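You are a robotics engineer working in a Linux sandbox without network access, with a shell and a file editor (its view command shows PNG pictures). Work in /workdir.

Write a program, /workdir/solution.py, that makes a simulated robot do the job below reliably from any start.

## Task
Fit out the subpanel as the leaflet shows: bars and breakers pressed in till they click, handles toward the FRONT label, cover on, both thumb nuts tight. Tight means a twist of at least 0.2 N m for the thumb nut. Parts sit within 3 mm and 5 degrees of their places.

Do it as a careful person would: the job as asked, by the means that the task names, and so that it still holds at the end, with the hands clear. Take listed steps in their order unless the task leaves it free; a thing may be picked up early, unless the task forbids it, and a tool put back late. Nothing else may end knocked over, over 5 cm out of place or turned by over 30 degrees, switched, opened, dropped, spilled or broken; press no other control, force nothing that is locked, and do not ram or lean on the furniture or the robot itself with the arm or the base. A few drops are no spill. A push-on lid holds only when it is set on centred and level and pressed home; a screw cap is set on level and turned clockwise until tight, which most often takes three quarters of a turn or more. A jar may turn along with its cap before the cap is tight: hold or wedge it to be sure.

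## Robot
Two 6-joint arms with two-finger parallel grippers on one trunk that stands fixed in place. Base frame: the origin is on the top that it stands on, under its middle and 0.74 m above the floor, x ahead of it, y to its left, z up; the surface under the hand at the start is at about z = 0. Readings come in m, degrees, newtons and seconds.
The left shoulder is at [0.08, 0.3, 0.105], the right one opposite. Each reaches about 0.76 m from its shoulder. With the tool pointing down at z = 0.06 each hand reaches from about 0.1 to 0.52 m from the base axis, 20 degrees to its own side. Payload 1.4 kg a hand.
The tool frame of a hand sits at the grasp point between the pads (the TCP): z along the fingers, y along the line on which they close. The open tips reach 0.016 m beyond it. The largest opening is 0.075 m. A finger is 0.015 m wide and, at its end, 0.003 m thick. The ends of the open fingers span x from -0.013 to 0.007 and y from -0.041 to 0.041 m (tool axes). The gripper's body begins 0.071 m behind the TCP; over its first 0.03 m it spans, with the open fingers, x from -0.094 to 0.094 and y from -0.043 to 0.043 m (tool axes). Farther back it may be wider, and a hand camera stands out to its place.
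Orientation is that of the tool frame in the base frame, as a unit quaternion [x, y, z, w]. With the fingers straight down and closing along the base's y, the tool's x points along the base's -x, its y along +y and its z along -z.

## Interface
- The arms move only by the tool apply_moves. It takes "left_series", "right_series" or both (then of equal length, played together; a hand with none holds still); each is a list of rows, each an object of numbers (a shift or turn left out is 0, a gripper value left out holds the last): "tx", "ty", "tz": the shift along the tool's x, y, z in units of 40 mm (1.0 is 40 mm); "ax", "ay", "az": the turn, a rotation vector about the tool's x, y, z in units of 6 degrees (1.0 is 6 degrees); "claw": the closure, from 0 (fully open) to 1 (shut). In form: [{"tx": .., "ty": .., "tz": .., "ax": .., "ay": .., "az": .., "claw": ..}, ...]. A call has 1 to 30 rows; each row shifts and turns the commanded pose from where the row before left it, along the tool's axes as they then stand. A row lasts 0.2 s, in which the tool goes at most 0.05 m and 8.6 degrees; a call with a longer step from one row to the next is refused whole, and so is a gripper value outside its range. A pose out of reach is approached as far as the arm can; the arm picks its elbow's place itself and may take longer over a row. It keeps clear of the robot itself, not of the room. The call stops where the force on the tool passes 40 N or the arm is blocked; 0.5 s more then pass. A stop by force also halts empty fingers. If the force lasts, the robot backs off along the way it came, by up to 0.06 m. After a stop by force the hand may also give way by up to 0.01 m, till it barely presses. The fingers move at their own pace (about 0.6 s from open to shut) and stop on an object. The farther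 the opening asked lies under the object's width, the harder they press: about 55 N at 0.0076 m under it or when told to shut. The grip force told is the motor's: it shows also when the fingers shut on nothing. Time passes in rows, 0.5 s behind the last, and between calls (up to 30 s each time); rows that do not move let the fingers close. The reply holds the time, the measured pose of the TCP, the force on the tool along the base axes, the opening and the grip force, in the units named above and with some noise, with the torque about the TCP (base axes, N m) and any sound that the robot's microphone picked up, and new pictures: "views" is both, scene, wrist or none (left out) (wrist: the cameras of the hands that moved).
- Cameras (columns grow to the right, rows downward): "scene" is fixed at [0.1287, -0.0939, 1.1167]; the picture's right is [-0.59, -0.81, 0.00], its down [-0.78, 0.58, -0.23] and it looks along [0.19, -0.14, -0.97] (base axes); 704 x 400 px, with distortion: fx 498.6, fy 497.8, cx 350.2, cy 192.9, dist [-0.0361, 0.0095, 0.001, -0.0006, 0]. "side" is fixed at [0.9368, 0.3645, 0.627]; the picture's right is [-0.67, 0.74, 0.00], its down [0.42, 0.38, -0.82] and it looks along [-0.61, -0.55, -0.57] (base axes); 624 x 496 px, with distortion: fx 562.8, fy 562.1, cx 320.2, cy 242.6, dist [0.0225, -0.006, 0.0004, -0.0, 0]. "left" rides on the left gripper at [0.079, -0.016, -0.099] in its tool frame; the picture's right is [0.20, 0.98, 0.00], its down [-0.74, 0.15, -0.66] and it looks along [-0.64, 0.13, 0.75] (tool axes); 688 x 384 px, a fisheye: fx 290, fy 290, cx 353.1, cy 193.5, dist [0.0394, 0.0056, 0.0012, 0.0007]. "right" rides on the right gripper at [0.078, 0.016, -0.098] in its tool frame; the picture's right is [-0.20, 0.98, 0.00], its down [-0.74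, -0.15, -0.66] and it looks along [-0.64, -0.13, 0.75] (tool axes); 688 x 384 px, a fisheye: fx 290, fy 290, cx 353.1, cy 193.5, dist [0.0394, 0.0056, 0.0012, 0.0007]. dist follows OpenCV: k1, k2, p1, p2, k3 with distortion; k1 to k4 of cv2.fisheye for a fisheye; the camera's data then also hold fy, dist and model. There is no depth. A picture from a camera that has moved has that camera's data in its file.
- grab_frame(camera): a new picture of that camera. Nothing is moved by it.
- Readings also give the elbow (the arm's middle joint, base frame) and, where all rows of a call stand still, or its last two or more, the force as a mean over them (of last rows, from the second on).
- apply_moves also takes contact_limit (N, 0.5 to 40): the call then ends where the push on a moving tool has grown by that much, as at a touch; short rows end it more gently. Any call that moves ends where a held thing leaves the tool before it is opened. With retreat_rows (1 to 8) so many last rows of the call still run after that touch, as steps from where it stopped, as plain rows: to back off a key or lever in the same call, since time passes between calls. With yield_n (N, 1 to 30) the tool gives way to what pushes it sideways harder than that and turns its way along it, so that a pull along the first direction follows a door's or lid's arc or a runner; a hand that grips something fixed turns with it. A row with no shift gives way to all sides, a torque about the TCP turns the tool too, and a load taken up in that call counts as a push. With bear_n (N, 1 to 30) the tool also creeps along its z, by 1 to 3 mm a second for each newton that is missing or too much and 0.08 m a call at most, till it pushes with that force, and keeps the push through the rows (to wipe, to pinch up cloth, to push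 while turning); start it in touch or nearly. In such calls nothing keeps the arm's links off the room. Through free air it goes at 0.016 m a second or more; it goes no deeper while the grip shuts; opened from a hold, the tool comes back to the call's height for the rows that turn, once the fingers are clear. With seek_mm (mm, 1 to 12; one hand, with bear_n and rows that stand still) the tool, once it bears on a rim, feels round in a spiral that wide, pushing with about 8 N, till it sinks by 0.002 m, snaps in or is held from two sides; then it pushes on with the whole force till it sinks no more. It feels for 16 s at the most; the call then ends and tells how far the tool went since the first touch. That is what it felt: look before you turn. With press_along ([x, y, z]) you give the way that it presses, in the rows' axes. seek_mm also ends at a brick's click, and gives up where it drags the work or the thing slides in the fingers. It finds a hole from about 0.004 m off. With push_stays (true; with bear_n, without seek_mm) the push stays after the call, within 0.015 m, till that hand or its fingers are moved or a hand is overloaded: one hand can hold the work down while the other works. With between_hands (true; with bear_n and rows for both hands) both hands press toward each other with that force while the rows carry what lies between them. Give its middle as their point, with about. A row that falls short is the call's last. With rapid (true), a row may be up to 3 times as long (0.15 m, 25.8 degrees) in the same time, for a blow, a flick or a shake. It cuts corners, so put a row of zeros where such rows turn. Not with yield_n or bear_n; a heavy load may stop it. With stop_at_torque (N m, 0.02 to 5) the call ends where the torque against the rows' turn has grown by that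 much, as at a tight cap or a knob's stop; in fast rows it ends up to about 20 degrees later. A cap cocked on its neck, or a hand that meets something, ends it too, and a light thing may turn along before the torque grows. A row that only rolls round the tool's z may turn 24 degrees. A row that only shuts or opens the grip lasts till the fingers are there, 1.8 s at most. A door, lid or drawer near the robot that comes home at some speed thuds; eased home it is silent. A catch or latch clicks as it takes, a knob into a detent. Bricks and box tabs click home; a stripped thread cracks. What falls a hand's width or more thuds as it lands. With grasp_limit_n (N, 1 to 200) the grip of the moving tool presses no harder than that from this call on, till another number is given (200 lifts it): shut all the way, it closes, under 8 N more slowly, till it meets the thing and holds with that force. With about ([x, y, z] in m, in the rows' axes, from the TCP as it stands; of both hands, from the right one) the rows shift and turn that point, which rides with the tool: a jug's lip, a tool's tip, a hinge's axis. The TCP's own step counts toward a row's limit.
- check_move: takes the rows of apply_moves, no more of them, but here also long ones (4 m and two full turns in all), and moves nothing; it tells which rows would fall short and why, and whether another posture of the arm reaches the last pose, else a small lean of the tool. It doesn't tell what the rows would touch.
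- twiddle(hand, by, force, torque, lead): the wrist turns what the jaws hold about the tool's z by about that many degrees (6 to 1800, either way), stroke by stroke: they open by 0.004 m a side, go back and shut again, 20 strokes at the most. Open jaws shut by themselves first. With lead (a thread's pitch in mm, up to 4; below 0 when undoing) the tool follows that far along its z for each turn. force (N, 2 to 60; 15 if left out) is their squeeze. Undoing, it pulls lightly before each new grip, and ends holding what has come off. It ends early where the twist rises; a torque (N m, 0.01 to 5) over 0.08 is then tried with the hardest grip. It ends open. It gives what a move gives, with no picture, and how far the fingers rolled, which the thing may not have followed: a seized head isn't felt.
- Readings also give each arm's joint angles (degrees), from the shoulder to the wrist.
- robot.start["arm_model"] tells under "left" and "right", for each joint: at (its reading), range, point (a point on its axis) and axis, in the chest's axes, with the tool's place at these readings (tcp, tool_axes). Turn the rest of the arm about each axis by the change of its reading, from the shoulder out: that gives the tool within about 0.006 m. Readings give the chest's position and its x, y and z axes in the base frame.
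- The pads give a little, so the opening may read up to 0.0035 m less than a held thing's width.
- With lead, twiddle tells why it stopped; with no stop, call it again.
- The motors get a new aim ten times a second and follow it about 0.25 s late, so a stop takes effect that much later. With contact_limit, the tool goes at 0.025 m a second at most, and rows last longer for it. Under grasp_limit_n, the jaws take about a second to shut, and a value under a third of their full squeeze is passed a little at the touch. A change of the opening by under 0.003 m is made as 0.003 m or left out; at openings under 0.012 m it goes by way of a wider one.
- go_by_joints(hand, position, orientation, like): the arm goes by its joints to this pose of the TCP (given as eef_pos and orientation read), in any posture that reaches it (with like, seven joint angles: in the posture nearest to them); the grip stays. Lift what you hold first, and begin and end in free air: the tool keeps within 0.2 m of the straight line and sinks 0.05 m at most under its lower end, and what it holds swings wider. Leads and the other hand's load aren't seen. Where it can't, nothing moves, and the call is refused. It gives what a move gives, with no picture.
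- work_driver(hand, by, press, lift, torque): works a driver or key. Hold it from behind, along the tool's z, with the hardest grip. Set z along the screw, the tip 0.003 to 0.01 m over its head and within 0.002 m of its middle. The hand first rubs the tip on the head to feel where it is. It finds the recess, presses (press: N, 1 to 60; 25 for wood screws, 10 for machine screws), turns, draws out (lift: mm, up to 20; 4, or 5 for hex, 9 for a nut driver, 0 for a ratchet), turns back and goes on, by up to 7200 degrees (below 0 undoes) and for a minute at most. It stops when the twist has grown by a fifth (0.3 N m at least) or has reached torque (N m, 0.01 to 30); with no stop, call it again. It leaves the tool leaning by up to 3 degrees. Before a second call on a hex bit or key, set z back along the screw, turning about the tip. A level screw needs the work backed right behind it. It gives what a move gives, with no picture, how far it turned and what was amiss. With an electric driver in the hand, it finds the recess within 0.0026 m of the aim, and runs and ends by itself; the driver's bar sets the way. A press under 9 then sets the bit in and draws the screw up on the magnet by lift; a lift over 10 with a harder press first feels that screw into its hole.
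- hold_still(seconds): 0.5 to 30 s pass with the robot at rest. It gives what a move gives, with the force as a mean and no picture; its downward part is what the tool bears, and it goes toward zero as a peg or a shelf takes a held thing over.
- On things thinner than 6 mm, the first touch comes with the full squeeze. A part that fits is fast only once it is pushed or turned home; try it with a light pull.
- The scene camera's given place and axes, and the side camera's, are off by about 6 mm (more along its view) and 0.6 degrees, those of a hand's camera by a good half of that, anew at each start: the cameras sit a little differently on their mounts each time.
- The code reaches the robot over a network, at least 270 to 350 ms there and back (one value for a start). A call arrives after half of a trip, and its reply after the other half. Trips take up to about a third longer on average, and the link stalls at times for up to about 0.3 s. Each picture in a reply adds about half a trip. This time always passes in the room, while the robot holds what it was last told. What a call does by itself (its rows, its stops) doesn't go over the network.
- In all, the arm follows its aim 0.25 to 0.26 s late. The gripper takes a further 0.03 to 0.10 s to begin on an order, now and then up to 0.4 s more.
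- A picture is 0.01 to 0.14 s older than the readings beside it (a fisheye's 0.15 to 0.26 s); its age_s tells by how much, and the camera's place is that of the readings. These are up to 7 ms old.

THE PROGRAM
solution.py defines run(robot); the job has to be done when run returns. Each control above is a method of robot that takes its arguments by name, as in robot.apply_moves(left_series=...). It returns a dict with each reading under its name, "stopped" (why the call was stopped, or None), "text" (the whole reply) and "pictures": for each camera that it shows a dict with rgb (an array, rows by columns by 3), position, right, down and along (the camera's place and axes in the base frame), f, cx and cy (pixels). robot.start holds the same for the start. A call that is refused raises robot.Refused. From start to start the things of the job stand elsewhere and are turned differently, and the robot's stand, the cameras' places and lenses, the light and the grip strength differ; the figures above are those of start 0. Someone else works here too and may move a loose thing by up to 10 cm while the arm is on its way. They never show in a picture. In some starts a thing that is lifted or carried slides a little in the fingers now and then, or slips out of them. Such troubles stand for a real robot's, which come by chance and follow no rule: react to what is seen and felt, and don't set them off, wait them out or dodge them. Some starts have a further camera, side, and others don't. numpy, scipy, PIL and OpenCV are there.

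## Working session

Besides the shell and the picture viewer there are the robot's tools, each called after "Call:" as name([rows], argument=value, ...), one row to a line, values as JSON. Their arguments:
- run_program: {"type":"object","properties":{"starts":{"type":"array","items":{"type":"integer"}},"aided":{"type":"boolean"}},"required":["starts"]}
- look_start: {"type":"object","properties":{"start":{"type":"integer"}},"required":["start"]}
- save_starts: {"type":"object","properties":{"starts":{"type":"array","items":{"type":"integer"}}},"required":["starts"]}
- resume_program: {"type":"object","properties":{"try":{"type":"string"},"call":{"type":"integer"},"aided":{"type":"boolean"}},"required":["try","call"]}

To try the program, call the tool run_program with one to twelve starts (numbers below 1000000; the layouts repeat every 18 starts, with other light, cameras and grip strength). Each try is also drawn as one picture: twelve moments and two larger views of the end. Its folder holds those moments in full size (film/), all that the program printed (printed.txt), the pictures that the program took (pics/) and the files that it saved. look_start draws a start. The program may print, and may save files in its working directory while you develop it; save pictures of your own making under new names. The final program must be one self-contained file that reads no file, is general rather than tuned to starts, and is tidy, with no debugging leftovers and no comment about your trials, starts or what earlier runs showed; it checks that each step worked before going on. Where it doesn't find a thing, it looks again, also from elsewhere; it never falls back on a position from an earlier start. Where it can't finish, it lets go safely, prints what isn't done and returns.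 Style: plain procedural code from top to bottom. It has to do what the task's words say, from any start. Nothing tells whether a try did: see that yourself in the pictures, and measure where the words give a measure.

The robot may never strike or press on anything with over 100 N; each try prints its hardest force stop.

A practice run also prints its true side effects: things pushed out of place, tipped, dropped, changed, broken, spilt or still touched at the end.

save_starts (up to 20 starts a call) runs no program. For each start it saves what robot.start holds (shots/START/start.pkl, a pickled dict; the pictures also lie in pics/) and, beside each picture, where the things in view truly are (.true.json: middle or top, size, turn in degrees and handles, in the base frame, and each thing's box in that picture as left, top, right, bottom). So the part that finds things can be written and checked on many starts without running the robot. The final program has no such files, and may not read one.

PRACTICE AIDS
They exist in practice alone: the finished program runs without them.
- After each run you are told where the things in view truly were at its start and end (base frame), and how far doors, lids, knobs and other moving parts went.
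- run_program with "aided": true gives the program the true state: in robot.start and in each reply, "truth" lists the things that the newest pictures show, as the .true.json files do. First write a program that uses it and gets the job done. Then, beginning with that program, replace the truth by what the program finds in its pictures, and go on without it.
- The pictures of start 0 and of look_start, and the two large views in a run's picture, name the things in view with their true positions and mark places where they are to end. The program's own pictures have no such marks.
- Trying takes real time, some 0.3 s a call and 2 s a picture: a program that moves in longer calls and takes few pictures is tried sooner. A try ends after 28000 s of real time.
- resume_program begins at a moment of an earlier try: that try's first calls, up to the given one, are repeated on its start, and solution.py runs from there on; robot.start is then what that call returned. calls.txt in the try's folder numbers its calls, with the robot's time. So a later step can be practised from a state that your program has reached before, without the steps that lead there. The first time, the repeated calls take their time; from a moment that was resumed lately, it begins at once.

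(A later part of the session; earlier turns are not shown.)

View /workdir/v/m1.png

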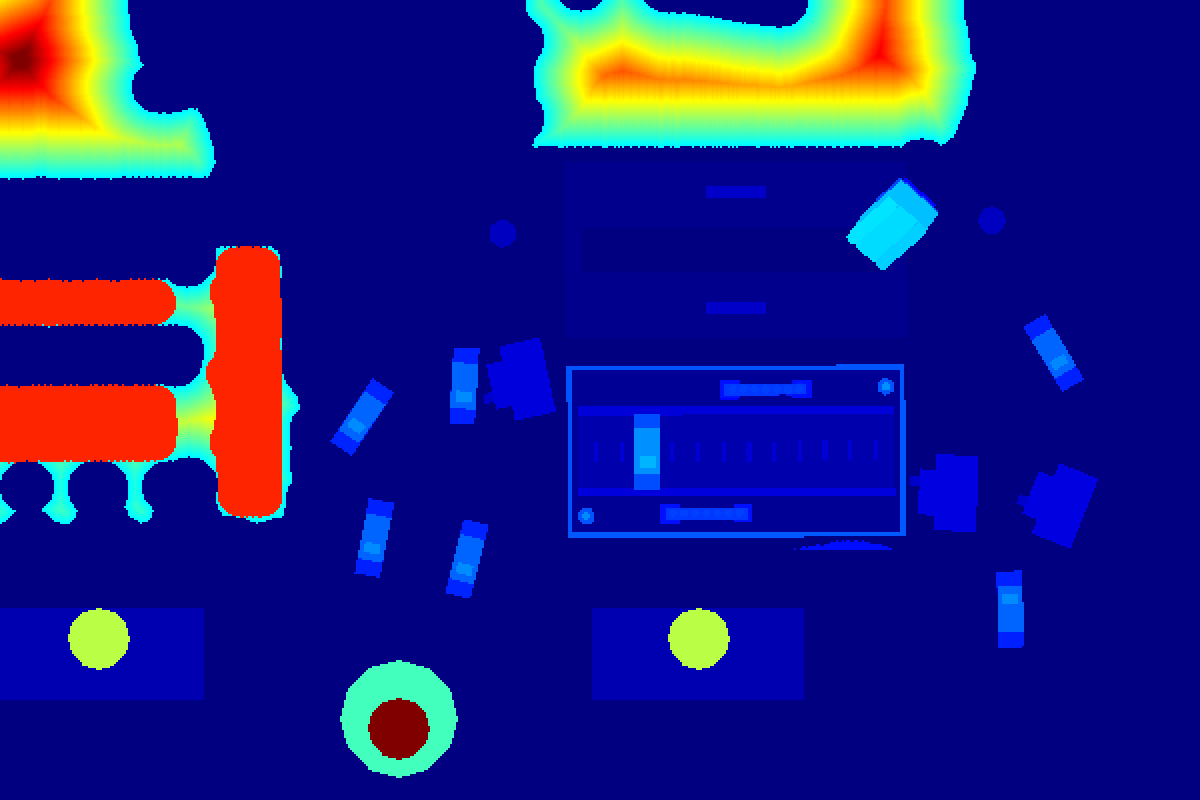

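Call:
run_program(starts=[111,112,113,114,115,116,117,118], aided=false)

```text
start 111: the program ran to its end; ended at 2272 s after 889 calls; force stops 0; side effects: none; picture: runs/046_start111/film.png
truly, at the start (base frame, m): subpanel enclosure middle [0.259, -0.042, 0.033], turned -96.0 degrees; panel cover middle [0.469, -0.029, 0.01], turned -89.0 degrees; brass ground bar middle [0.482, 0.245, 0.008], turned -94.0 degrees; silver neutral bar middle [0.546, -0.267, 0.005], turned 103.0 degrees; green double breaker middle [0.373, -0.283, 0.033], turned -93.0 degrees; red twenty amp breaker middle [0.232, 0.175, 0.033], turned -93.0 degrees; red twenty amp breaker middle [0.241, -0.26, 0.033], turned -100.0 degrees; blue fifteen amp breaker middle [0.265, 0.23, 0.033], turned -98.0 degrees; yellow twenty five amp breaker middle [0.39, 0.176, 0.033], turned -93.0 degrees; blue fifteen amp breaker middle [0.265, -0.305, 0.033], turned -90.0 degrees; blue fifteen amp breaker middle [0.273, 0.283, 0.033], turned -97.0 degrees; red twenty amp breaker middle [0.378, 0.229, 0.033], turned -85.0 degrees; yellow twenty five amp breaker middle [0.251, -0.37, 0.012], turned -1.0 degrees; red twenty amp breaker middle [0.408, 0.322, 0.033], turned -93.0 degrees; blue fifteen amp breaker middle [0.459, -0.389, 0.033], turned -104.0 degrees; thumb nut middle [0.546, 0.183, 0.008], turned -71.0 degrees
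truly, at the end (base frame, m): subpanel enclosure middle [0.258, -0.042, 0.033], turned -96.0 degrees; panel cover middle [0.257, -0.042, 0.062], turned -96.0 degrees; brass ground bar middle [0.2, -0.005, 0.038], turned -96.0 degrees; silver neutral bar middle [0.317, -0.078, 0.038], turned 84.0 degrees; green double breaker middle [0.272, 0.085, 0.043], turned -96.0 degrees; red twenty amp breaker middle [0.268, 0.047, 0.043], turned -96.0 degrees; red twenty amp breaker middle [0.252, -0.105, 0.043], turned -95.0 degrees; blue fifteen amp breaker middle [0.257, -0.054, 0.043], turned -96.0 degrees; yellow twenty five amp breaker middle [0.249, -0.13, 0.043], turned -95.0 degrees; blue fifteen amp breaker middle [0.254, -0.08, 0.043], turned -96.0 degrees; blue fifteen amp breaker middle [0.262, -0.004, 0.043], turned -96.0 degrees; red twenty amp breaker middle [0.265, 0.021, 0.043], turned -96.0 degrees; yellow twenty five amp breaker middle [0.26, -0.029, 0.043], turned -96.0 degrees; red twenty amp breaker middle [0.246, -0.155, 0.043], turned -96.0 degrees; blue fifteen amp breaker middle [0.243, -0.181, 0.043], turned -96.0 degrees; thumb nut middle [0.211, 0.114, 0.063], turned -133.0 degrees
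Setback: a part has slipped out of the fingers
Setback: the silver part is not seen where it should be
Setback: the yellow part is not seen where it should be
The subpanel is fitted out.

start 112: the program ran to its end; ended at 2744 s after 906 calls; force stops 0; side effects: none; picture: runs/046_start112/film.png
truly, at the start (base frame, m): subpanel enclosure middle [0.25, -0.283, 0.033], turned -88.0 degrees; panel cover middle [0.445, -0.29, 0.01], turned -90.0 degrees; brass ground bar middle [0.395, -0.038, 0.005], turned -62.0 degrees; silver neutral bar middle [0.513, -0.528, 0.008], turned -108.0 degrees; green double breaker middle [0.352, -0.536, 0.033], turned -97.0 degrees; red twenty amp breaker middle [0.214, -0.072, 0.033], turned -80.0 degrees; red twenty amp breaker middle [0.242, -0.493, 0.033], turned -83.0 degrees; blue fifteen amp breaker middle [0.12, -0.075, 0.033], turned -80.0 degrees; yellow twenty five amp breaker middle [0.317, -0.074, 0.033], turned -89.0 degrees; blue fifteen amp breaker middle [0.122, -0.559, 0.033], turned -97.0 degrees; blue fifteen amp breaker middle [0.173, -0.022, 0.033], turned -92.0 degrees; red twenty amp breaker middle [0.316, -0.027, 0.033], turned -82.0 degrees; yellow twenty five amp breaker middle [0.153, -0.635, 0.033], turned -87.0 degrees; red twenty amp breaker middle [0.272, 0.041, 0.033], turned -108.0 degrees; blue fifteen amp breaker middle [0.26, -0.622, 0.033], turned -83.0 degrees; thumb nut middle [0.454, 0.004, 0.008], turned -110.0 degrees
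truly, at the end (base frame, m): subpanel enclosure middle [0.25, -0.283, 0.033], turned -88.0 degrees; panel cover middle [0.25, -0.284, 0.062], turned -88.0 degrees; brass ground bar middle [0.187, -0.256, 0.038], turned -88.0 degrees; silver neutral bar middle [0.314, -0.311, 0.038], turned 92.0 degrees; green double breaker middle [0.245, -0.156, 0.043], turned -87.0 degrees; red twenty amp breaker middle [0.247, -0.194, 0.043], turned -88.0 degrees; red twenty amp breaker middle [0.255, -0.397, 0.043], turned -88.0 degrees; blue fifteen amp breaker middle [0.251, -0.296, 0.043], turned -87.0 degrees; yellow twenty five amp breaker middle [0.25, -0.27, 0.043], turned -88.0 degrees; blue fifteen amp breaker middle [0.256, -0.423, 0.043], turned -88.0 degrees; blue fifteen amp breaker middle [0.249, -0.245, 0.043], turned -88.0 degrees; red twenty amp breaker middle [0.248, -0.22, 0.043], turned -87.0 degrees; yellow twenty five amp breaker middle [0.254, -0.372, 0.043], turned -88.0 degrees; red twenty amp breaker middle [0.253, -0.347, 0.043], turned -89.0 degrees; blue fifteen amp breaker middle [0.252, -0.321, 0.043], turned -88.0 degrees; thumb nut middle [0.18, -0.136, 0.063], turned 135.0 degrees
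Setback: a part has slipped out of the fingers
Setback: a part has slipped out of the fingers
The subpanel is fitted out.

start 113: the program ran to its end; ended at 1732 s after 666 calls; force stops 0; side effects: none; picture: runs/046_start113/film.png
truly, at the start (base frame, m): subpanel enclosure middle [0.28, -0.284, 0.033], turned -94.0 degrees; panel cover middle [0.495, -0.29, 0.01], turned -90.0 degrees; brass ground bar middle [0.484, 0.005, 0.008], turned -77.0 degrees; silver neutral bar middle [0.476, -0.558, 0.008], turned -73.0 degrees; green double breaker middle [0.401, -0.526, 0.025], turned -102.0 degrees; red twenty amp breaker middle [0.259, -0.074, 0.033], turned -90.0 degrees; red twenty amp breaker middle [0.161, -0.508, 0.033], turned -58.0 degrees; blue fifteen amp breaker middle [0.271, -0.022, 0.033], turned -85.0 degrees; yellow twenty five amp breaker middle [0.366, -0.083, 0.033], turned -90.0 degrees; blue fifteen amp breaker middle [0.274, -0.535, 0.033], turned -104.0 degrees; blue fifteen amp breaker middle [0.166, -0.02, 0.033], turned -64.0 degrees; red twenty amp breaker middle [0.382, -0.036, 0.033], turned -86.0 degrees; yellow twenty five amp breaker middle [0.234, -0.603, 0.033], turned -95.0 degrees; red twenty amp breaker middle [0.351, 0.054, 0.033], turned -113.0 degrees; blue fifteen amp breaker middle [0.391, -0.615, 0.033], turned -88.0 degrees; thumb nut middle [0.436, 0.024, 0.008], turned 48.0 degrees
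truly, at the end (base frame, m): subpanel enclosure middle [0.28, -0.284, 0.033], turned -94.0 degrees; panel cover middle [0.279, -0.284, 0.062], turned -94.0 degrees; brass ground bar middle [0.22, -0.25, 0.038], turned 86.0 degrees; silver neutral bar middle [0.339, -0.318, 0.038], turned -94.0 degrees; green double breaker middle [0.288, -0.157, 0.043], turned -93.0 degrees; red twenty amp breaker middle [0.286, -0.195, 0.043], turned -94.0 degrees; red twenty amp breaker middle [0.272, -0.398, 0.043], turned -94.0 degrees; blue fifteen amp breaker middle [0.279, -0.297, 0.043], turned -94.0 degrees; yellow twenty five amp breaker middle [0.28, -0.271, 0.043], turned -92.0 degrees; blue fifteen amp breaker middle [0.27, -0.423, 0.043], turned -94.0 degrees; blue fifteen amp breaker middle [0.282, -0.246, 0.043], turned -94.0 degrees; red twenty amp breaker middle [0.284, -0.221, 0.043], turned -94.0 degrees; yellow twenty five amp breaker middle [0.274, -0.373, 0.043], turned -94.0 degrees; red twenty amp breaker middle [0.275, -0.347, 0.043], turned -94.0 degrees; blue fifteen amp breaker middle [0.277, -0.322, 0.043], turned -94.0 degrees; thumb nut middle [0.226, -0.13, 0.063], turned 122.0 degrees
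Setback: the nut part is not seen where it should be
The subpanel is fitted out.

start 114: the program ran to its end; ended at 2465 s after 952 calls; force stops 0; side effects: none; picture: runs/046_start114/film.png
truly, at the start (base frame, m): subpanel enclosure middle [0.238, -0.197, 0.033], turned -91.0 degrees; panel cover middle [0.44, -0.191, 0.01], turned -89.0 degrees; brass ground bar middle [0.408, 0.063, 0.008], turned -95.0 degrees; silver neutral bar middle [0.414, -0.45, 0.008], turned -89.0 degrees; green double breaker middle [0.35, -0.438, 0.033], turned -91.0 degrees; red twenty amp breaker middle [0.231, 0.019, 0.033], turned -89.0 degrees; red twenty amp breaker middle [0.218, -0.4, 0.033], turned -90.0 degrees; blue fifteen amp breaker middle [0.194, 0.084, 0.033], turned -97.0 degrees; yellow twenty five amp breaker middle [0.334, 0.031, 0.033], turned -88.0 degrees; blue fifteen amp breaker middle [0.233, -0.452, 0.033], turned -110.0 degrees; blue fifteen amp breaker middle [0.227, 0.178, 0.033], turned -99.0 degrees; red twenty amp breaker middle [0.31, 0.086, 0.033], turned -95.0 degrees; yellow twenty five amp breaker middle [0.125, -0.468, 0.033], turned -59.0 degrees; red twenty amp breaker middle [0.408, 0.146, 0.033], turned -76.0 degrees; blue fifteen amp breaker middle [0.404, -0.525, 0.033], turned -82.0 degrees; thumb nut middle [0.458, 0.016, 0.008], turned -88.0 degrees
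truly, at the end (base frame, m): subpanel enclosure middle [0.238, -0.197, 0.033], turned -91.0 degrees; panel cover middle [0.238, -0.198, 0.062], turned -92.0 degrees; brass ground bar middle [0.177, -0.166, 0.038], turned 89.0 degrees; silver neutral bar middle [0.299, -0.229, 0.038], turned 89.0 degrees; green double breaker middle [0.241, -0.07, 0.043], turned -92.0 degrees; red twenty amp breaker middle [0.24, -0.108, 0.043], turned -92.0 degrees; red twenty amp breaker middle [0.235, -0.311, 0.043], turned -92.0 degrees; blue fifteen amp breaker middle [0.237, -0.21, 0.043], turned -92.0 degrees; yellow twenty five amp breaker middle [0.238, -0.184, 0.043], turned -92.0 degrees; blue fifteen amp breaker middle [0.239, -0.159, 0.043], turned -93.0 degrees; blue fifteen amp breaker middle [0.234, -0.337, 0.043], turned -92.0 degrees; red twenty amp breaker middle [0.239, -0.134, 0.043], turned -92.0 degrees; yellow twenty five amp breaker middle [0.236, -0.286, 0.043], turned -92.0 degrees; red twenty amp breaker middle [0.236, -0.261, 0.043], turned -92.0 degrees; blue fifteen amp breaker middle [0.237, -0.235, 0.043], turned -90.0 degrees; thumb nut middle [0.298, -0.349, 0.063], turned 140.0 degrees
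Setback: a pose is out of reach
Setback: the fingers did not get round the part
Setback: the silver part is not of the colour, or not the way round, that it seemed
Setback: the fingers did not get round the part
Setback: the silver part is not of the colour, or not the way round, that it seemed
Setback: the blue breaker does not go onto its blade
Setback: the fingers did not get round the part
The subpanel is fitted out.

start 115: the program ran to its end; ended at 2371 s after 924 calls; force stops 0; side effects: none; picture: runs/046_start115/film.png
truly, at the start (base frame, m): subpanel enclosure middle [0.264, -0.193, 0.033], turned -94.0 degrees; panel cover middle [0.483, -0.202, 0.01], turned -90.0 degrees; brass ground bar middle [0.469, 0.075, 0.005], turned -76.0 degrees; silver neutral bar middle [0.454, -0.433, 0.008], turned -103.0 degrees; green double breaker middle [0.373, -0.434, 0.033], turned -88.0 degrees; red twenty amp breaker middle [0.239, 0.012, 0.033], turned -96.0 degrees; red twenty amp breaker middle [0.261, -0.41, 0.033], turned -98.0 degrees; blue fifteen amp breaker middle [0.278, 0.073, 0.033], turned -107.0 degrees; yellow twenty five amp breaker middle [0.35, 0.015, 0.033], turned -86.0 degrees; blue fifteen amp breaker middle [0.265, -0.455, 0.033], turned -90.0 degrees; blue fifteen amp breaker middle [0.268, 0.154, 0.033], turned -122.0 degrees; red twenty amp breaker middle [0.38, 0.075, 0.033], turned -90.0 degrees; yellow twenty five amp breaker middle [0.223, -0.523, 0.012], turned 86.0 degrees; red twenty amp breaker middle [0.383, 0.144, 0.033], turned -73.0 degrees; blue fifteen amp breaker middle [0.413, -0.526, 0.012], turned -169.0 degrees; thumb nut middle [0.542, 0.015, 0.008], turned -93.0 degrees
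truly, at the end (base frame, m): subpanel enclosure middle [0.264, -0.193, 0.033], turned -94.0 degrees; panel cover middle [0.264, -0.193, 0.062], turned -94.0 degrees; brass ground bar middle [0.204, -0.158, 0.038], turned 86.0 degrees; silver neutral bar middle [0.324, -0.227, 0.038], turned -94.0 degrees; green double breaker middle [0.273, -0.066, 0.043], turned -94.0 degrees; red twenty amp breaker middle [0.269, -0.129, 0.043], turned -94.0 degrees; red twenty amp breaker middle [0.271, -0.104, 0.043], turned -94.0 degrees; blue fifteen amp breaker middle [0.267, -0.155, 0.043], turned -96.0 degrees; yellow twenty five amp breaker middle [0.265, -0.18, 0.043], turned -96.0 degrees; blue fifteen amp breaker middle [0.263, -0.205, 0.043], turned -94.0 degrees; blue fifteen amp breaker middle [0.261, -0.231, 0.043], turned -95.0 degrees; red twenty amp breaker middle [0.256, -0.307, 0.043], turned -95.0 degrees; yellow twenty five amp breaker middle [0.258, -0.281, 0.043], turned -94.0 degrees; red twenty amp breaker middle [0.26, -0.256, 0.043], turned -94.0 degrees; blue fifteen amp breaker middle [0.254, -0.332, 0.043], turned -94.0 degrees; thumb nut middle [0.211, -0.038, 0.063], turned 177.0 degrees
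Setback: the fingers did not get round the part
Setback: the fingers did not get round the part
Setback: the yellow part is not seen where it should be
The subpanel is fitted out.

start 116: the program ran to its end; ended at 1961 s after 729 calls; force stops 0; side effects: none; picture: runs/046_start116/film.png
truly, at the start (base frame, m): subpanel enclosure middle [0.299, -0.292, 0.033], turned -93.0 degrees; panel cover middle [0.495, -0.29, 0.01], turned -90.0 degrees; brass ground bar middle [0.48, 0.018, 0.008], turned -65.0 degrees; silver neutral bar middle [0.474, -0.599, 0.008], turned -112.0 degrees; green double breaker middle [0.395, -0.544, 0.033], turned -84.0 degrees; red twenty amp breaker middle [0.143, -0.089, 0.033], turned -67.0 degrees; red twenty amp breaker middle [0.133, -0.45, 0.033], turned -66.0 degrees; blue fifteen amp breaker middle [0.236, -0.063, 0.012], turned -97.0 degrees; yellow twenty five amp breaker middle [0.392, -0.079, 0.033], turned -79.0 degrees; blue fifteen amp breaker middle [0.228, -0.522, 0.033], turned -99.0 degrees; blue fifteen amp breaker middle [0.262, 0.037, 0.033], turned -108.0 degrees; red twenty amp breaker middle [0.402, -0.019, 0.033], turned -83.0 degrees; yellow twenty five amp breaker middle [0.208, -0.602, 0.033], turned -70.0 degrees; red twenty amp breaker middle [0.395, 0.041, 0.033], turned -77.0 degrees; blue fifteen amp breaker middle [0.392, -0.635, 0.012], turned 16.0 degrees; thumb nut middle [0.537, -0.063, 0.008], turned -164.0 degrees
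truly, at the end (base frame, m): subpanel enclosure middle [0.299, -0.292, 0.033], turned -93.0 degrees; panel cover middle [0.3, -0.292, 0.062], turned -93.0 degrees; brass ground bar middle [0.239, -0.259, 0.038], turned -93.0 degrees; silver neutral bar middle [0.36, -0.325, 0.038], turned -93.0 degrees; green double breaker middle [0.305, -0.165, 0.043], turned -93.0 degrees; red twenty amp breaker middle [0.302, -0.228, 0.043], turned -93.0 degrees; red twenty amp breaker middle [0.304, -0.203, 0.043], turned -93.0 degrees; blue fifteen amp breaker middle [0.293, -0.431, 0.043], turned -93.0 degrees; yellow twenty five amp breaker middle [0.3, -0.279, 0.043], turned -93.0 degrees; blue fifteen amp breaker middle [0.297, -0.33, 0.043], turned -92.0 degrees; blue fifteen amp breaker middle [0.301, -0.254, 0.043], turned -93.0 degrees; red twenty amp breaker middle [0.296, -0.355, 0.043], turned -92.0 degrees; yellow twenty five amp breaker middle [0.295, -0.38, 0.043], turned -93.0 degrees; red twenty amp breaker middle [0.294, -0.406, 0.043], turned -93.0 degrees; blue fifteen amp breaker middle [0.299, -0.304, 0.043], turned -94.0 degrees; thumb nut middle [0.243, -0.139, 0.063], turned 92.0 degrees
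The subpanel is fitted out.

start 117: the program ran to its end; ended at 2282 s after 903 calls; force stops 0; side effects: none; picture: runs/046_start117/film.png
truly, at the start (base frame, m): subpanel enclosure middle [0.21, -0.038, 0.033], turned -93.0 degrees; panel cover middle [0.437, -0.055, 0.01], turned -100.0 degrees; brass ground bar middle [0.477, 0.21, 0.008], turned -90.0 degrees; silver neutral bar middle [0.463, -0.305, 0.008], turned -84.0 degrees; green double breaker middle [0.392, -0.288, 0.033], turned -95.0 degrees; red twenty amp breaker middle [0.177, 0.169, 0.033], turned -90.0 degrees; red twenty amp breaker middle [0.253, -0.249, 0.033], turned -89.0 degrees; blue fifteen amp breaker middle [0.275, 0.178, 0.033], turned -93.0 degrees; yellow twenty five amp breaker middle [0.382, 0.176, 0.033], turned -89.0 degrees; blue fifteen amp breaker middle [0.263, -0.302, 0.033], turned -94.0 degrees; blue fifteen amp breaker middle [0.203, 0.289, 0.012], turned 107.0 degrees; red twenty amp breaker middle [0.353, 0.22, 0.033], turned -91.0 degrees; yellow twenty five amp breaker middle [0.29, -0.375, 0.012], turned 140.0 degrees; red twenty amp breaker middle [0.341, 0.309, 0.033], turned -121.0 degrees; blue fifteen amp breaker middle [0.403, -0.399, 0.033], turned -91.0 degrees; thumb nut middle [0.537, 0.244, 0.008], turned -118.0 degrees
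truly, at the end (base frame, m): subpanel enclosure middle [0.21, -0.038, 0.033], turned -93.0 degrees; panel cover middle [0.209, -0.039, 0.062], turned -93.0 degrees; brass ground bar middle [0.15, -0.005, 0.038], turned -93.0 degrees; silver neutral bar middle [0.27, -0.072, 0.038], turned 87.0 degrees; green double breaker middle [0.217, 0.089, 0.043], turned -93.0 degrees; red twenty amp breaker middle [0.213, 0.025, 0.043], turned -94.0 degrees; red twenty amp breaker middle [0.206, -0.101, 0.043], turned -93.0 degrees; blue fifteen amp breaker middle [0.212, 0.0, 0.043], turned -94.0 degrees; yellow twenty five amp breaker middle [0.21, -0.025, 0.043], turned -92.0 degrees; blue fifteen amp breaker middle [0.209, -0.051, 0.043], turned -94.0 degrees; blue fifteen amp breaker middle [0.202, -0.178, 0.043], turned -93.0 degrees; red twenty amp breaker middle [0.215, 0.051, 0.043], turned -93.0 degrees; yellow twenty five amp breaker middle [0.205, -0.127, 0.043], turned -94.0 degrees; red twenty amp breaker middle [0.203, -0.152, 0.043], turned -94.0 degrees; blue fifteen amp breaker middle [0.208, -0.076, 0.043], turned -93.0 degrees; thumb nut middle [0.155, 0.115, 0.063], turned -179.0 degrees
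Setback: a part has slipped out of the fingers
Setback: a part has slipped out of the fingers
The subpanel is fitted out.

start 118: the program ran to its end; ended at 2545 s after 773 calls; force stops 0; side effects: none; picture: runs/046_start118/film.png
truly, at the start (base frame, m): subpanel enclosure middle [0.295, -0.29, 0.033], turned -90.0 degrees; panel cover middle [0.487, -0.317, 0.01], turned -89.0 degrees; brass ground bar middle [0.471, -0.088, 0.008], turned -99.0 degrees; silver neutral bar middle [0.442, -0.559, 0.008], turned -97.0 degrees; green double breaker middle [0.365, -0.542, 0.033], turned -67.0 degrees; red twenty amp breaker middle [0.202, -0.071, 0.033], turned -91.0 degrees; red twenty amp breaker middle [0.251, -0.506, 0.033], turned -82.0 degrees; blue fifteen amp breaker middle [0.265, -0.025, 0.033], turned -90.0 degrees; yellow twenty five amp breaker middle [0.369, -0.081, 0.012], turned 91.0 degrees; blue fifteen amp breaker middle [0.153, -0.561, 0.033], turned -69.0 degrees; blue fifteen amp breaker middle [0.187, 0.095, 0.012], turned -55.0 degrees; red twenty amp breaker middle [0.388, -0.019, 0.033], turned -84.0 degrees; yellow twenty five amp breaker middle [0.198, -0.617, 0.033], turned -89.0 degrees; red twenty amp breaker middle [0.375, 0.066, 0.033], turned -84.0 degrees; blue fifteen amp breaker middle [0.332, -0.625, 0.033], turned -71.0 degrees; thumb nut middle [0.556, -0.092, 0.008], turned -113.0 degrees
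truly, at the end (base frame, m): subpanel enclosure middle [0.295, -0.29, 0.033], turned -90.0 degrees; panel cover middle [0.487, -0.317, 0.01], turned -89.0 degrees; brass ground bar middle [0.392, -0.133, 0.009], turned -97.0 degrees; silver neutral bar middle [0.145, -0.146, 0.008], turned 121.0 degrees; green double breaker middle [0.365, -0.542, 0.033], turned -67.0 degrees; red twenty amp breaker middle [0.202, -0.071, 0.033], turned -91.0 degrees; red twenty amp breaker middle [0.251, -0.506, 0.033], turned -82.0 degrees; blue fifteen amp breaker middle [0.265, -0.025, 0.033], turned -90.0 degrees; yellow twenty five amp breaker middle [0.364, -0.079, 0.012], turned 94.0 degrees; blue fifteen amp breaker middle [0.153, -0.561, 0.033], turned -69.0 degrees; blue fifteen amp breaker middle [0.274, 0.08, 0.012], turned -7.0 degrees; red twenty amp breaker middle [0.388, -0.019, 0.033], turned -84.0 degrees; yellow twenty five amp breaker middle [0.198, -0.617, 0.033], turned -89.0 degrees; red twenty amp breaker middle [0.375, 0.066, 0.033], turned -84.0 degrees; blue fifteen amp breaker middle [0.332, -0.625, 0.033], turned -71.0 degrees; thumb nut middle [0.556, -0.092, 0.008], turned -113.0 degrees
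Setback: the silver part is not of the colour, or not the way round, that it seemed
Setback: a part has slipped out of the fingers
Setback: the silver part is not of the colour, or not the way round, that it seemed
Setback: the silver part is not of the colour, or not the way round, that it seemed
Setback: the fingers did not get round the part
Setback: the fingers did not get round the part
Setback: no clear way was found
Setback: a part has slipped out of the fingers
Setback: no clear way was found
Setback: the fingers did not get round the part
Setback: the silver bar did not click in
Setback: the silver part is not seen where it should be
Not done: brass, silver, green, red, red, blue, yellow, blue, blue, red, yellow, red, blue, cover, nut, nut
```

```bash
cd /workdir; grep -E "==|PRINT|LOST|goal|makeshift|CAP|found (sil|bra)|>>|down|width" runs/046_start118/trace.txt | grep -v "draw back" | cut -c1-170 | head -150
```

```text
[0] == survey ['blue', 'brass', 'cover', 'green', 'nut', 'red', 'silver', 'yellow', 'enclosure']
[25] found brass brass 0 0 [470 -89] su 0.78 sc 0.89
[29] found silver silver 0 0 [ 439 -563] su 0.60 sc 0.97
[50] == silver st0 [ 440 -562] right g2/0 cost 1.0 real 256 cpu 52 t 214
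[52] PRINT Setback: the silver part is not of the colour, or not the way round, that it seemed
[55] == brass st0 [470 -88] right g17/0 cost 0.9 real 266 cpu 53 t 228
[63]   down [-0.6, -1.0, 0.5, 0.3, -0.2, -0.1]
[64]   width 0.009
[66]  goal 0 in hand [0.8, 0.0, -0.5, -0.0, 0.1, -0.0]
[67]   >> stopped in row 5 (right hand): the held thing left the tool; the commanded pose is now the measured one
[67] LOST brass [ 411. -155.   75.]
[67] PRINT Setback: a part has slipped out of the fingers
[70] == survey ['brass']
[113] == recover brass 5 score 0.35 up [0.4, 0.4, -0.8] [319.  59.  88.]
[127] == recover brass 5 score 0.72 up [0.2, -0.4, -0.9] [317. 157.  22.]
[175] == recover brass 5 score 0.56 up [-0.4, -0.3, -0.9] [ 394. -137.    7.]
[253] == recover brass 5 score 0.45 up [0.1, 0.0, -1.0] [ 394. -132.   -1.]
[263] == recover brass 5 score 0.32 up [0.1, 0.3, -1.0] [ 398. -109.    5.]
[266] == silver st2 [ 440 -563] right g31/0 cost 6.2 real 1059 cpu 236 t 1039
[274]   down [-0.5, 0.1, -1.2, -0.4, -0.1, 0.4]
[275]   width 0.009
[277]  goal table st3 [ 459 -108] in hand [-0.9, 0.0, 0.0, 0.0, -0.0, 0.0]
[285] == silver st3 [ 459 -119] left g7/0 cost 2.9 real 1106 cpu 241 t 1082
[294]   down [-2.3, 0.4, 0.0, -0.4, -0.3, 0.3]
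[295]   width 0.009
[297]  goal table st3 [278  50] in hand [3.3, 0.2, -2.9, -1.1, -0.7, -0.5]
[305] == silver st3 [279  52] left g7/0 cost 2.5 real 1163 cpu 246 t 1138
[310]   down [-0.1, -1.6, -1.5, 0.1, 0.2, 0.4]
[311]   width 0.009
[313]  goal table st0 [270  50] in hand [-0.4, 0.8, 0.6, 1.4, 1.0, 0.3]
[321] == silver st0 [270  49] right g0/0 cost 0.6 real 1206 cpu 249 t 1173
[326] PRINT Setback: the silver part is not of the colour, or not the way round, that it seemed
[329] == silver st2 [270  50] right g31/0 cost 6.9 real 1228 cpu 251 t 1202
[334]   down [1.1, 0.1, -0.7, 0.0, 0.2, -0.2]
[335]   width 0.009
[337]  goal table st3 [451 -98] in hand [-0.8, 0.0, 0.6, 0.0, -0.1, -0.0]
[346] == silver st3 [454 -95] right g94/0 cost 4.1 real 1270 cpu 255 t 1239
[353]   down [1.3, 0.8, 0.4, 0.3, -0.2, -0.0]
[354]   width 0.0143
[356]  goal table st3 [278  50] in hand [-1.0, 5.7, -2.2, 0.4, 0.4, 0.4]
[364] == silver st3 [278  48] right g7/0 cost 2.3 real 1313 cpu 260 t 1280
[369]   down [1.1, 1.3, -0.5, -0.4, 0.1, -0.1]
[370]   width 0.009
[372]  goal table st0 [ 140 -150] in hand [-1.4, 0.0, 0.2, 0.0, -0.1, 0.0]
[380] == silver st0 [ 135 -149] right g0/0 cost 0.3 real 1355 cpu 263 t 1318
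[383] PRINT Setback: the silver part is not of the colour, or not the way round, that it seemed
[386] == silver st1 [ 133 -157] right g73/0 cost 5.4 real 1369 cpu 265 t 1334
[393]   >> right hand out of reach, approached as far as the arm can: row 3 (row 3: the arm would meet the robot's body; short by 0.005 m and 1.0 degrees)
[394]   >> right hand out of reach, approached as far as the arm can: row 1 (row 1: the arm would meet the robot's body; short by 0.005 m and 1.0 degrees)
[395]   >> right hand out of reach, approached as far as the arm can: row 2 (row 2: the arm would meet the robot's body; short by 0.006 m and 1.0 degrees)
[396]   >> right hand out of reach, approached as far as the arm can: row 1 (row 1: the arm would meet the robot's body; short by 0.005 m and 1.0 degrees)
[397]   >> right hand out of reach, approached as far as the arm can: row 2 (row 2: the arm would meet the robot's body; short by 0.005 m and 1.0 degrees)
[398]   >> right hand out of reach, approached as far as the arm can: row 1 (row 1: the arm would meet the robot's body; short by 0.005 m and 0.0 degrees)
[398] PRINT Setback: the fingers did not get round the part
[401] == silver st1 [ 134 -152] left g66/0 cost 6.1 real 1394 cpu 268 t 1364
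[411]   down [0.7, -0.7, 0.7, 0.0, -0.2, 0.0]
[412]   width 0.0143
[414]  goal table st1 [155 186] in hand [-1.2, 1.1, -0.8, -1.4, 0.6, -0.2]
[422] == silver st1 [155 189] left g88/0 cost 4.5 real 1448 cpu 272 t 1421
[427]   >> left hand out of reach, approached as far as the arm can: row 4 (row 4: the arm would meet the robot's body; short by 0.004 m and 0.0 degrees)
[428]   >> left hand out of reach, approached as far as the arm can: row 2 (row 2: the arm would meet the robot's body; short by 0.005 m and 0.0 degrees)
[429]   >> left hand out of reach, approached as far as the arm can: row 2 (row 2: the arm would meet the robot's body; short by 0.005 m and 0.0 degrees)
[429] PRINT Setback: the fingers did not get round the part
[432] == silver st1 [155 189] left g86/0 cost 5.2 real 1466 cpu 274 t 1441
[439]   down [1.6, -0.8, -2.1, 0.9, 0.2, 0.2]
[440]   width 0.0139
[442]  goal table st3 [122  -3] in hand [-2.0, 1.6, 1.2, -0.0, -0.6, 0.2]
[450] == silver st3 [124  -5] left g12/6 cost 3.1 real 1507 cpu 278 t 1477
[457]   down [3.6, 0.9, 0.2, -5.9, -0.4, 0.4]
[458]   width 0.009
[460]  goal table st3 [164 187] in hand [-0.6, -0.3, -2.8, -0.8, 0.1, -0.2]
[468] == silver st3 [164 185] right g7/0 cost 2.6 real 1552 cpu 282 t 1519
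[468] PRINT Setback: no clear way was found
[471] == silver st3 [164 185] left g12/6 cost 2.8 real 1560 cpu 284 t 1527
[476]   down [-1.6, -1.4, 0.0, 6.6, -0.3, 0.1]
[477]   width 0.009
[479]  goal table st0 [130   0] in hand [-9.7, 0.0, 9.2, -0.2, 0.6, -1.7]
[480]   >> stopped in row 5 (left hand): the held thing left the tool; the commanded pose is now the measured one
[480] LOST silver [165. 178. 114.]
[480] PRINT Setback: a part has slipped out of the fingers
[483] == survey ['brass', 'silver']
[484] PRINT Setback: no clear way was found
[487] == survey ['brass', 'silver']
[493] found silver silver 0 0 [145 119] su 0.64 sc 0.92
[528] == recover brass 5 score 0.44 up [-0.8, -0.2, -0.5] [290. 200.  34.]
[538] == recover brass 5 score 0.94 up [-1.0, 0.1, -0.2] [399. 190.  42.]
[586] == recover brass 5 score 0.14 up [0.5, 0.1, -0.9] [ 365. -112.    9.]
[596] == recover brass 5 score 0.47 up [0.1, 0.2, -1.0] [ 392. -132.    7.]
[668] == recover brass 5 score 0.15 up [-0.0, -0.4, 0.9] [ 382. -306.   27.]
[678] == recover brass 5 score 0.37 up [0.1, -0.1, -1.0] [ 382. -144.   22.]
[680] == blue st2 [204  70] left g26/0 cost 4.5 real 2323 cpu 469 t 2311
[684]   >> left hand out of reach, approached as far as the arm can: row 3 (row 3: the arm would meet the robot's body; short by 0.008 m and 0.0 degrees)
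[686]   >> left hand out of reach, approached as far as the arm can: row 2 (row 2: the arm would meet the robot's body; short by 0.005 m and 0.0 degrees)
[686] PRINT Setback: the fingers did not get round the part
[689] == blue st2 [204  70] left g65/0 cost 4.9 real 2344 cpu 471 t 2335
[695]   down [-1.1, -0.2, -0.0, -0.0, -0.2, 0.3]
[696]   width 0.0394
[698]  goal table st2 [303  80] in hand [1.1, 0.4, 0.1, -0.5, 1.4, -0.3]
[706] == silver st0 [145 118] right g2/6 cost 1.5 real 2386 cpu 474 t 2371
[714]   down [-0.2, 1.6, -1.7, 6.1, 0.0, -0.2]
[715]   width 0.0087
[717]  goal table st0 [150 120] in hand [-6.7, 1.1, 17.1, -0.3, 8.0, 2.2]
[725] == silver st0 [140 126] right g3/0 cost 0.4 real 2438 cpu 478 t 2422
[730]   down [0.5, 0.6, 1.1, -0.3, -0.0, -0.2]
[731]   width 0.009
[733]  goal 1 in hand [-1.1, 0.0, -1.3, 0.0, 0.0, -0.0]
[754] PRINT Setback: the silver bar did not click in
[757]  goal table st0 [ 140 -150] in hand [-6.9, 2.6, 10.1, 0.9, -18.7, -3.3]
[766] == silver st0 [ 139 -148] right g0/0 cost 0.6 real 2568 cpu 483 t 2522
[769] LOST silver [ 139. -148.    0.]
[769] PRINT Setback: the silver part is not seen where it should be
[773] PRINT Not done: brass, silver, green, red, red, blue, yellow, blue, blue, red, yellow, red, blue, cover, nut, nut
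```

View /workdir/runs/046_start118/film.png

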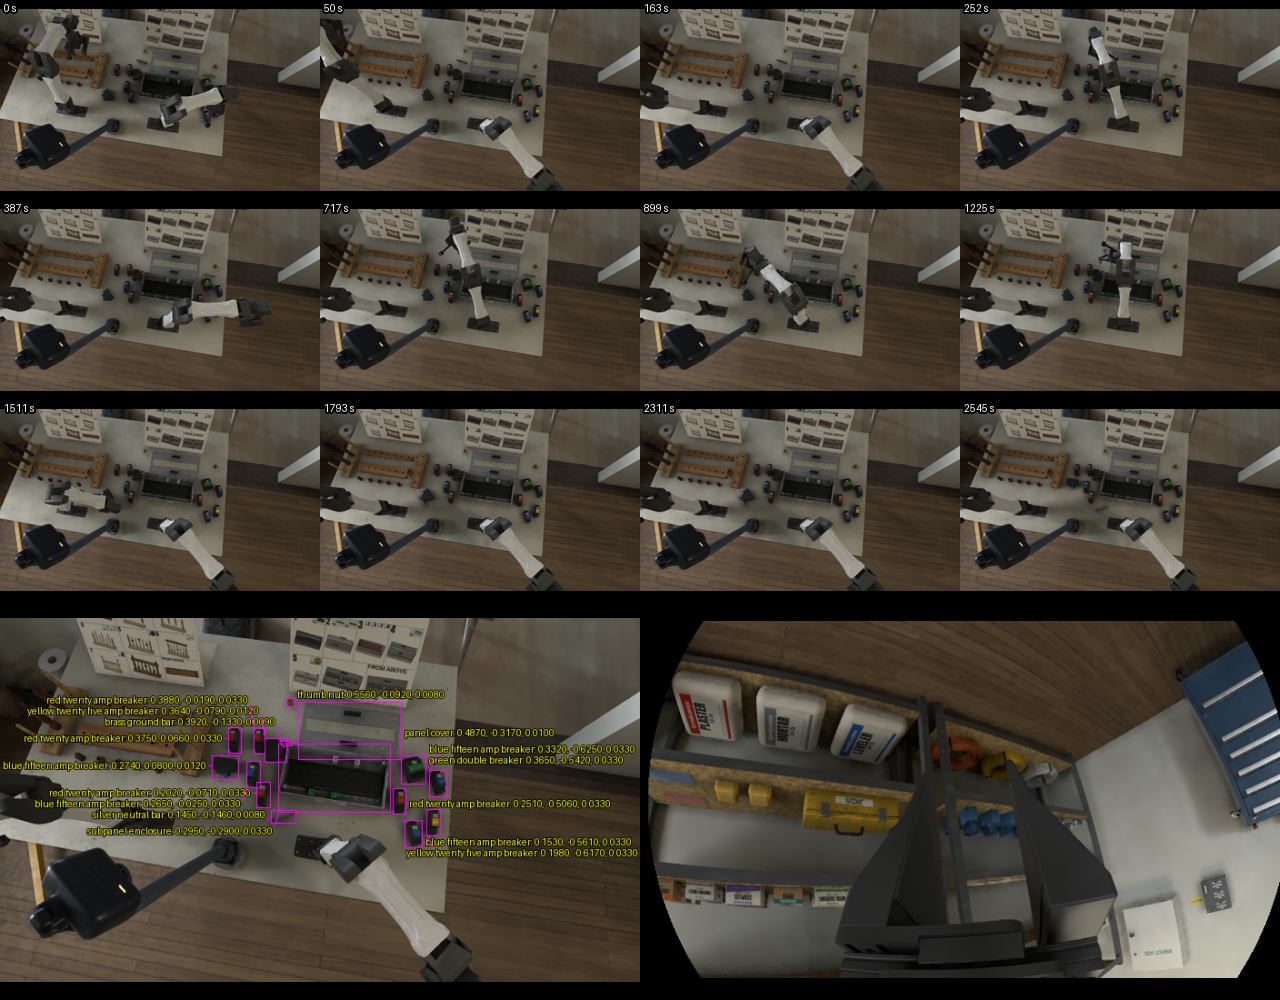

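```bash
cd /workdir; export OMP_NUM_THREADS=1; python dev/lg.py 046:118 52,268,320,323,326,331,380,383,705,708,727 "plain='both',on='sil',cols=6,z=1.25" 2>&1 | tail -5; cp v/m1.png v/m2.png; grep -E "^\[(16[0-9]|17[0-5])\]" runs/046_start118/trace.txt | head; python dev/lg.py 046:118 165,167,169,171,173,175 "plain=True,cols=2,z=0.95" 2>&1 | tail -5
```

```text
[161]   inspect [152. -25.] 60
[163]   inspect [ 277. -150.] 60
[175] == recover brass 5 score 0.56 up [-0.4, -0.3, -0.9] [ 394. -137.    7.]
```

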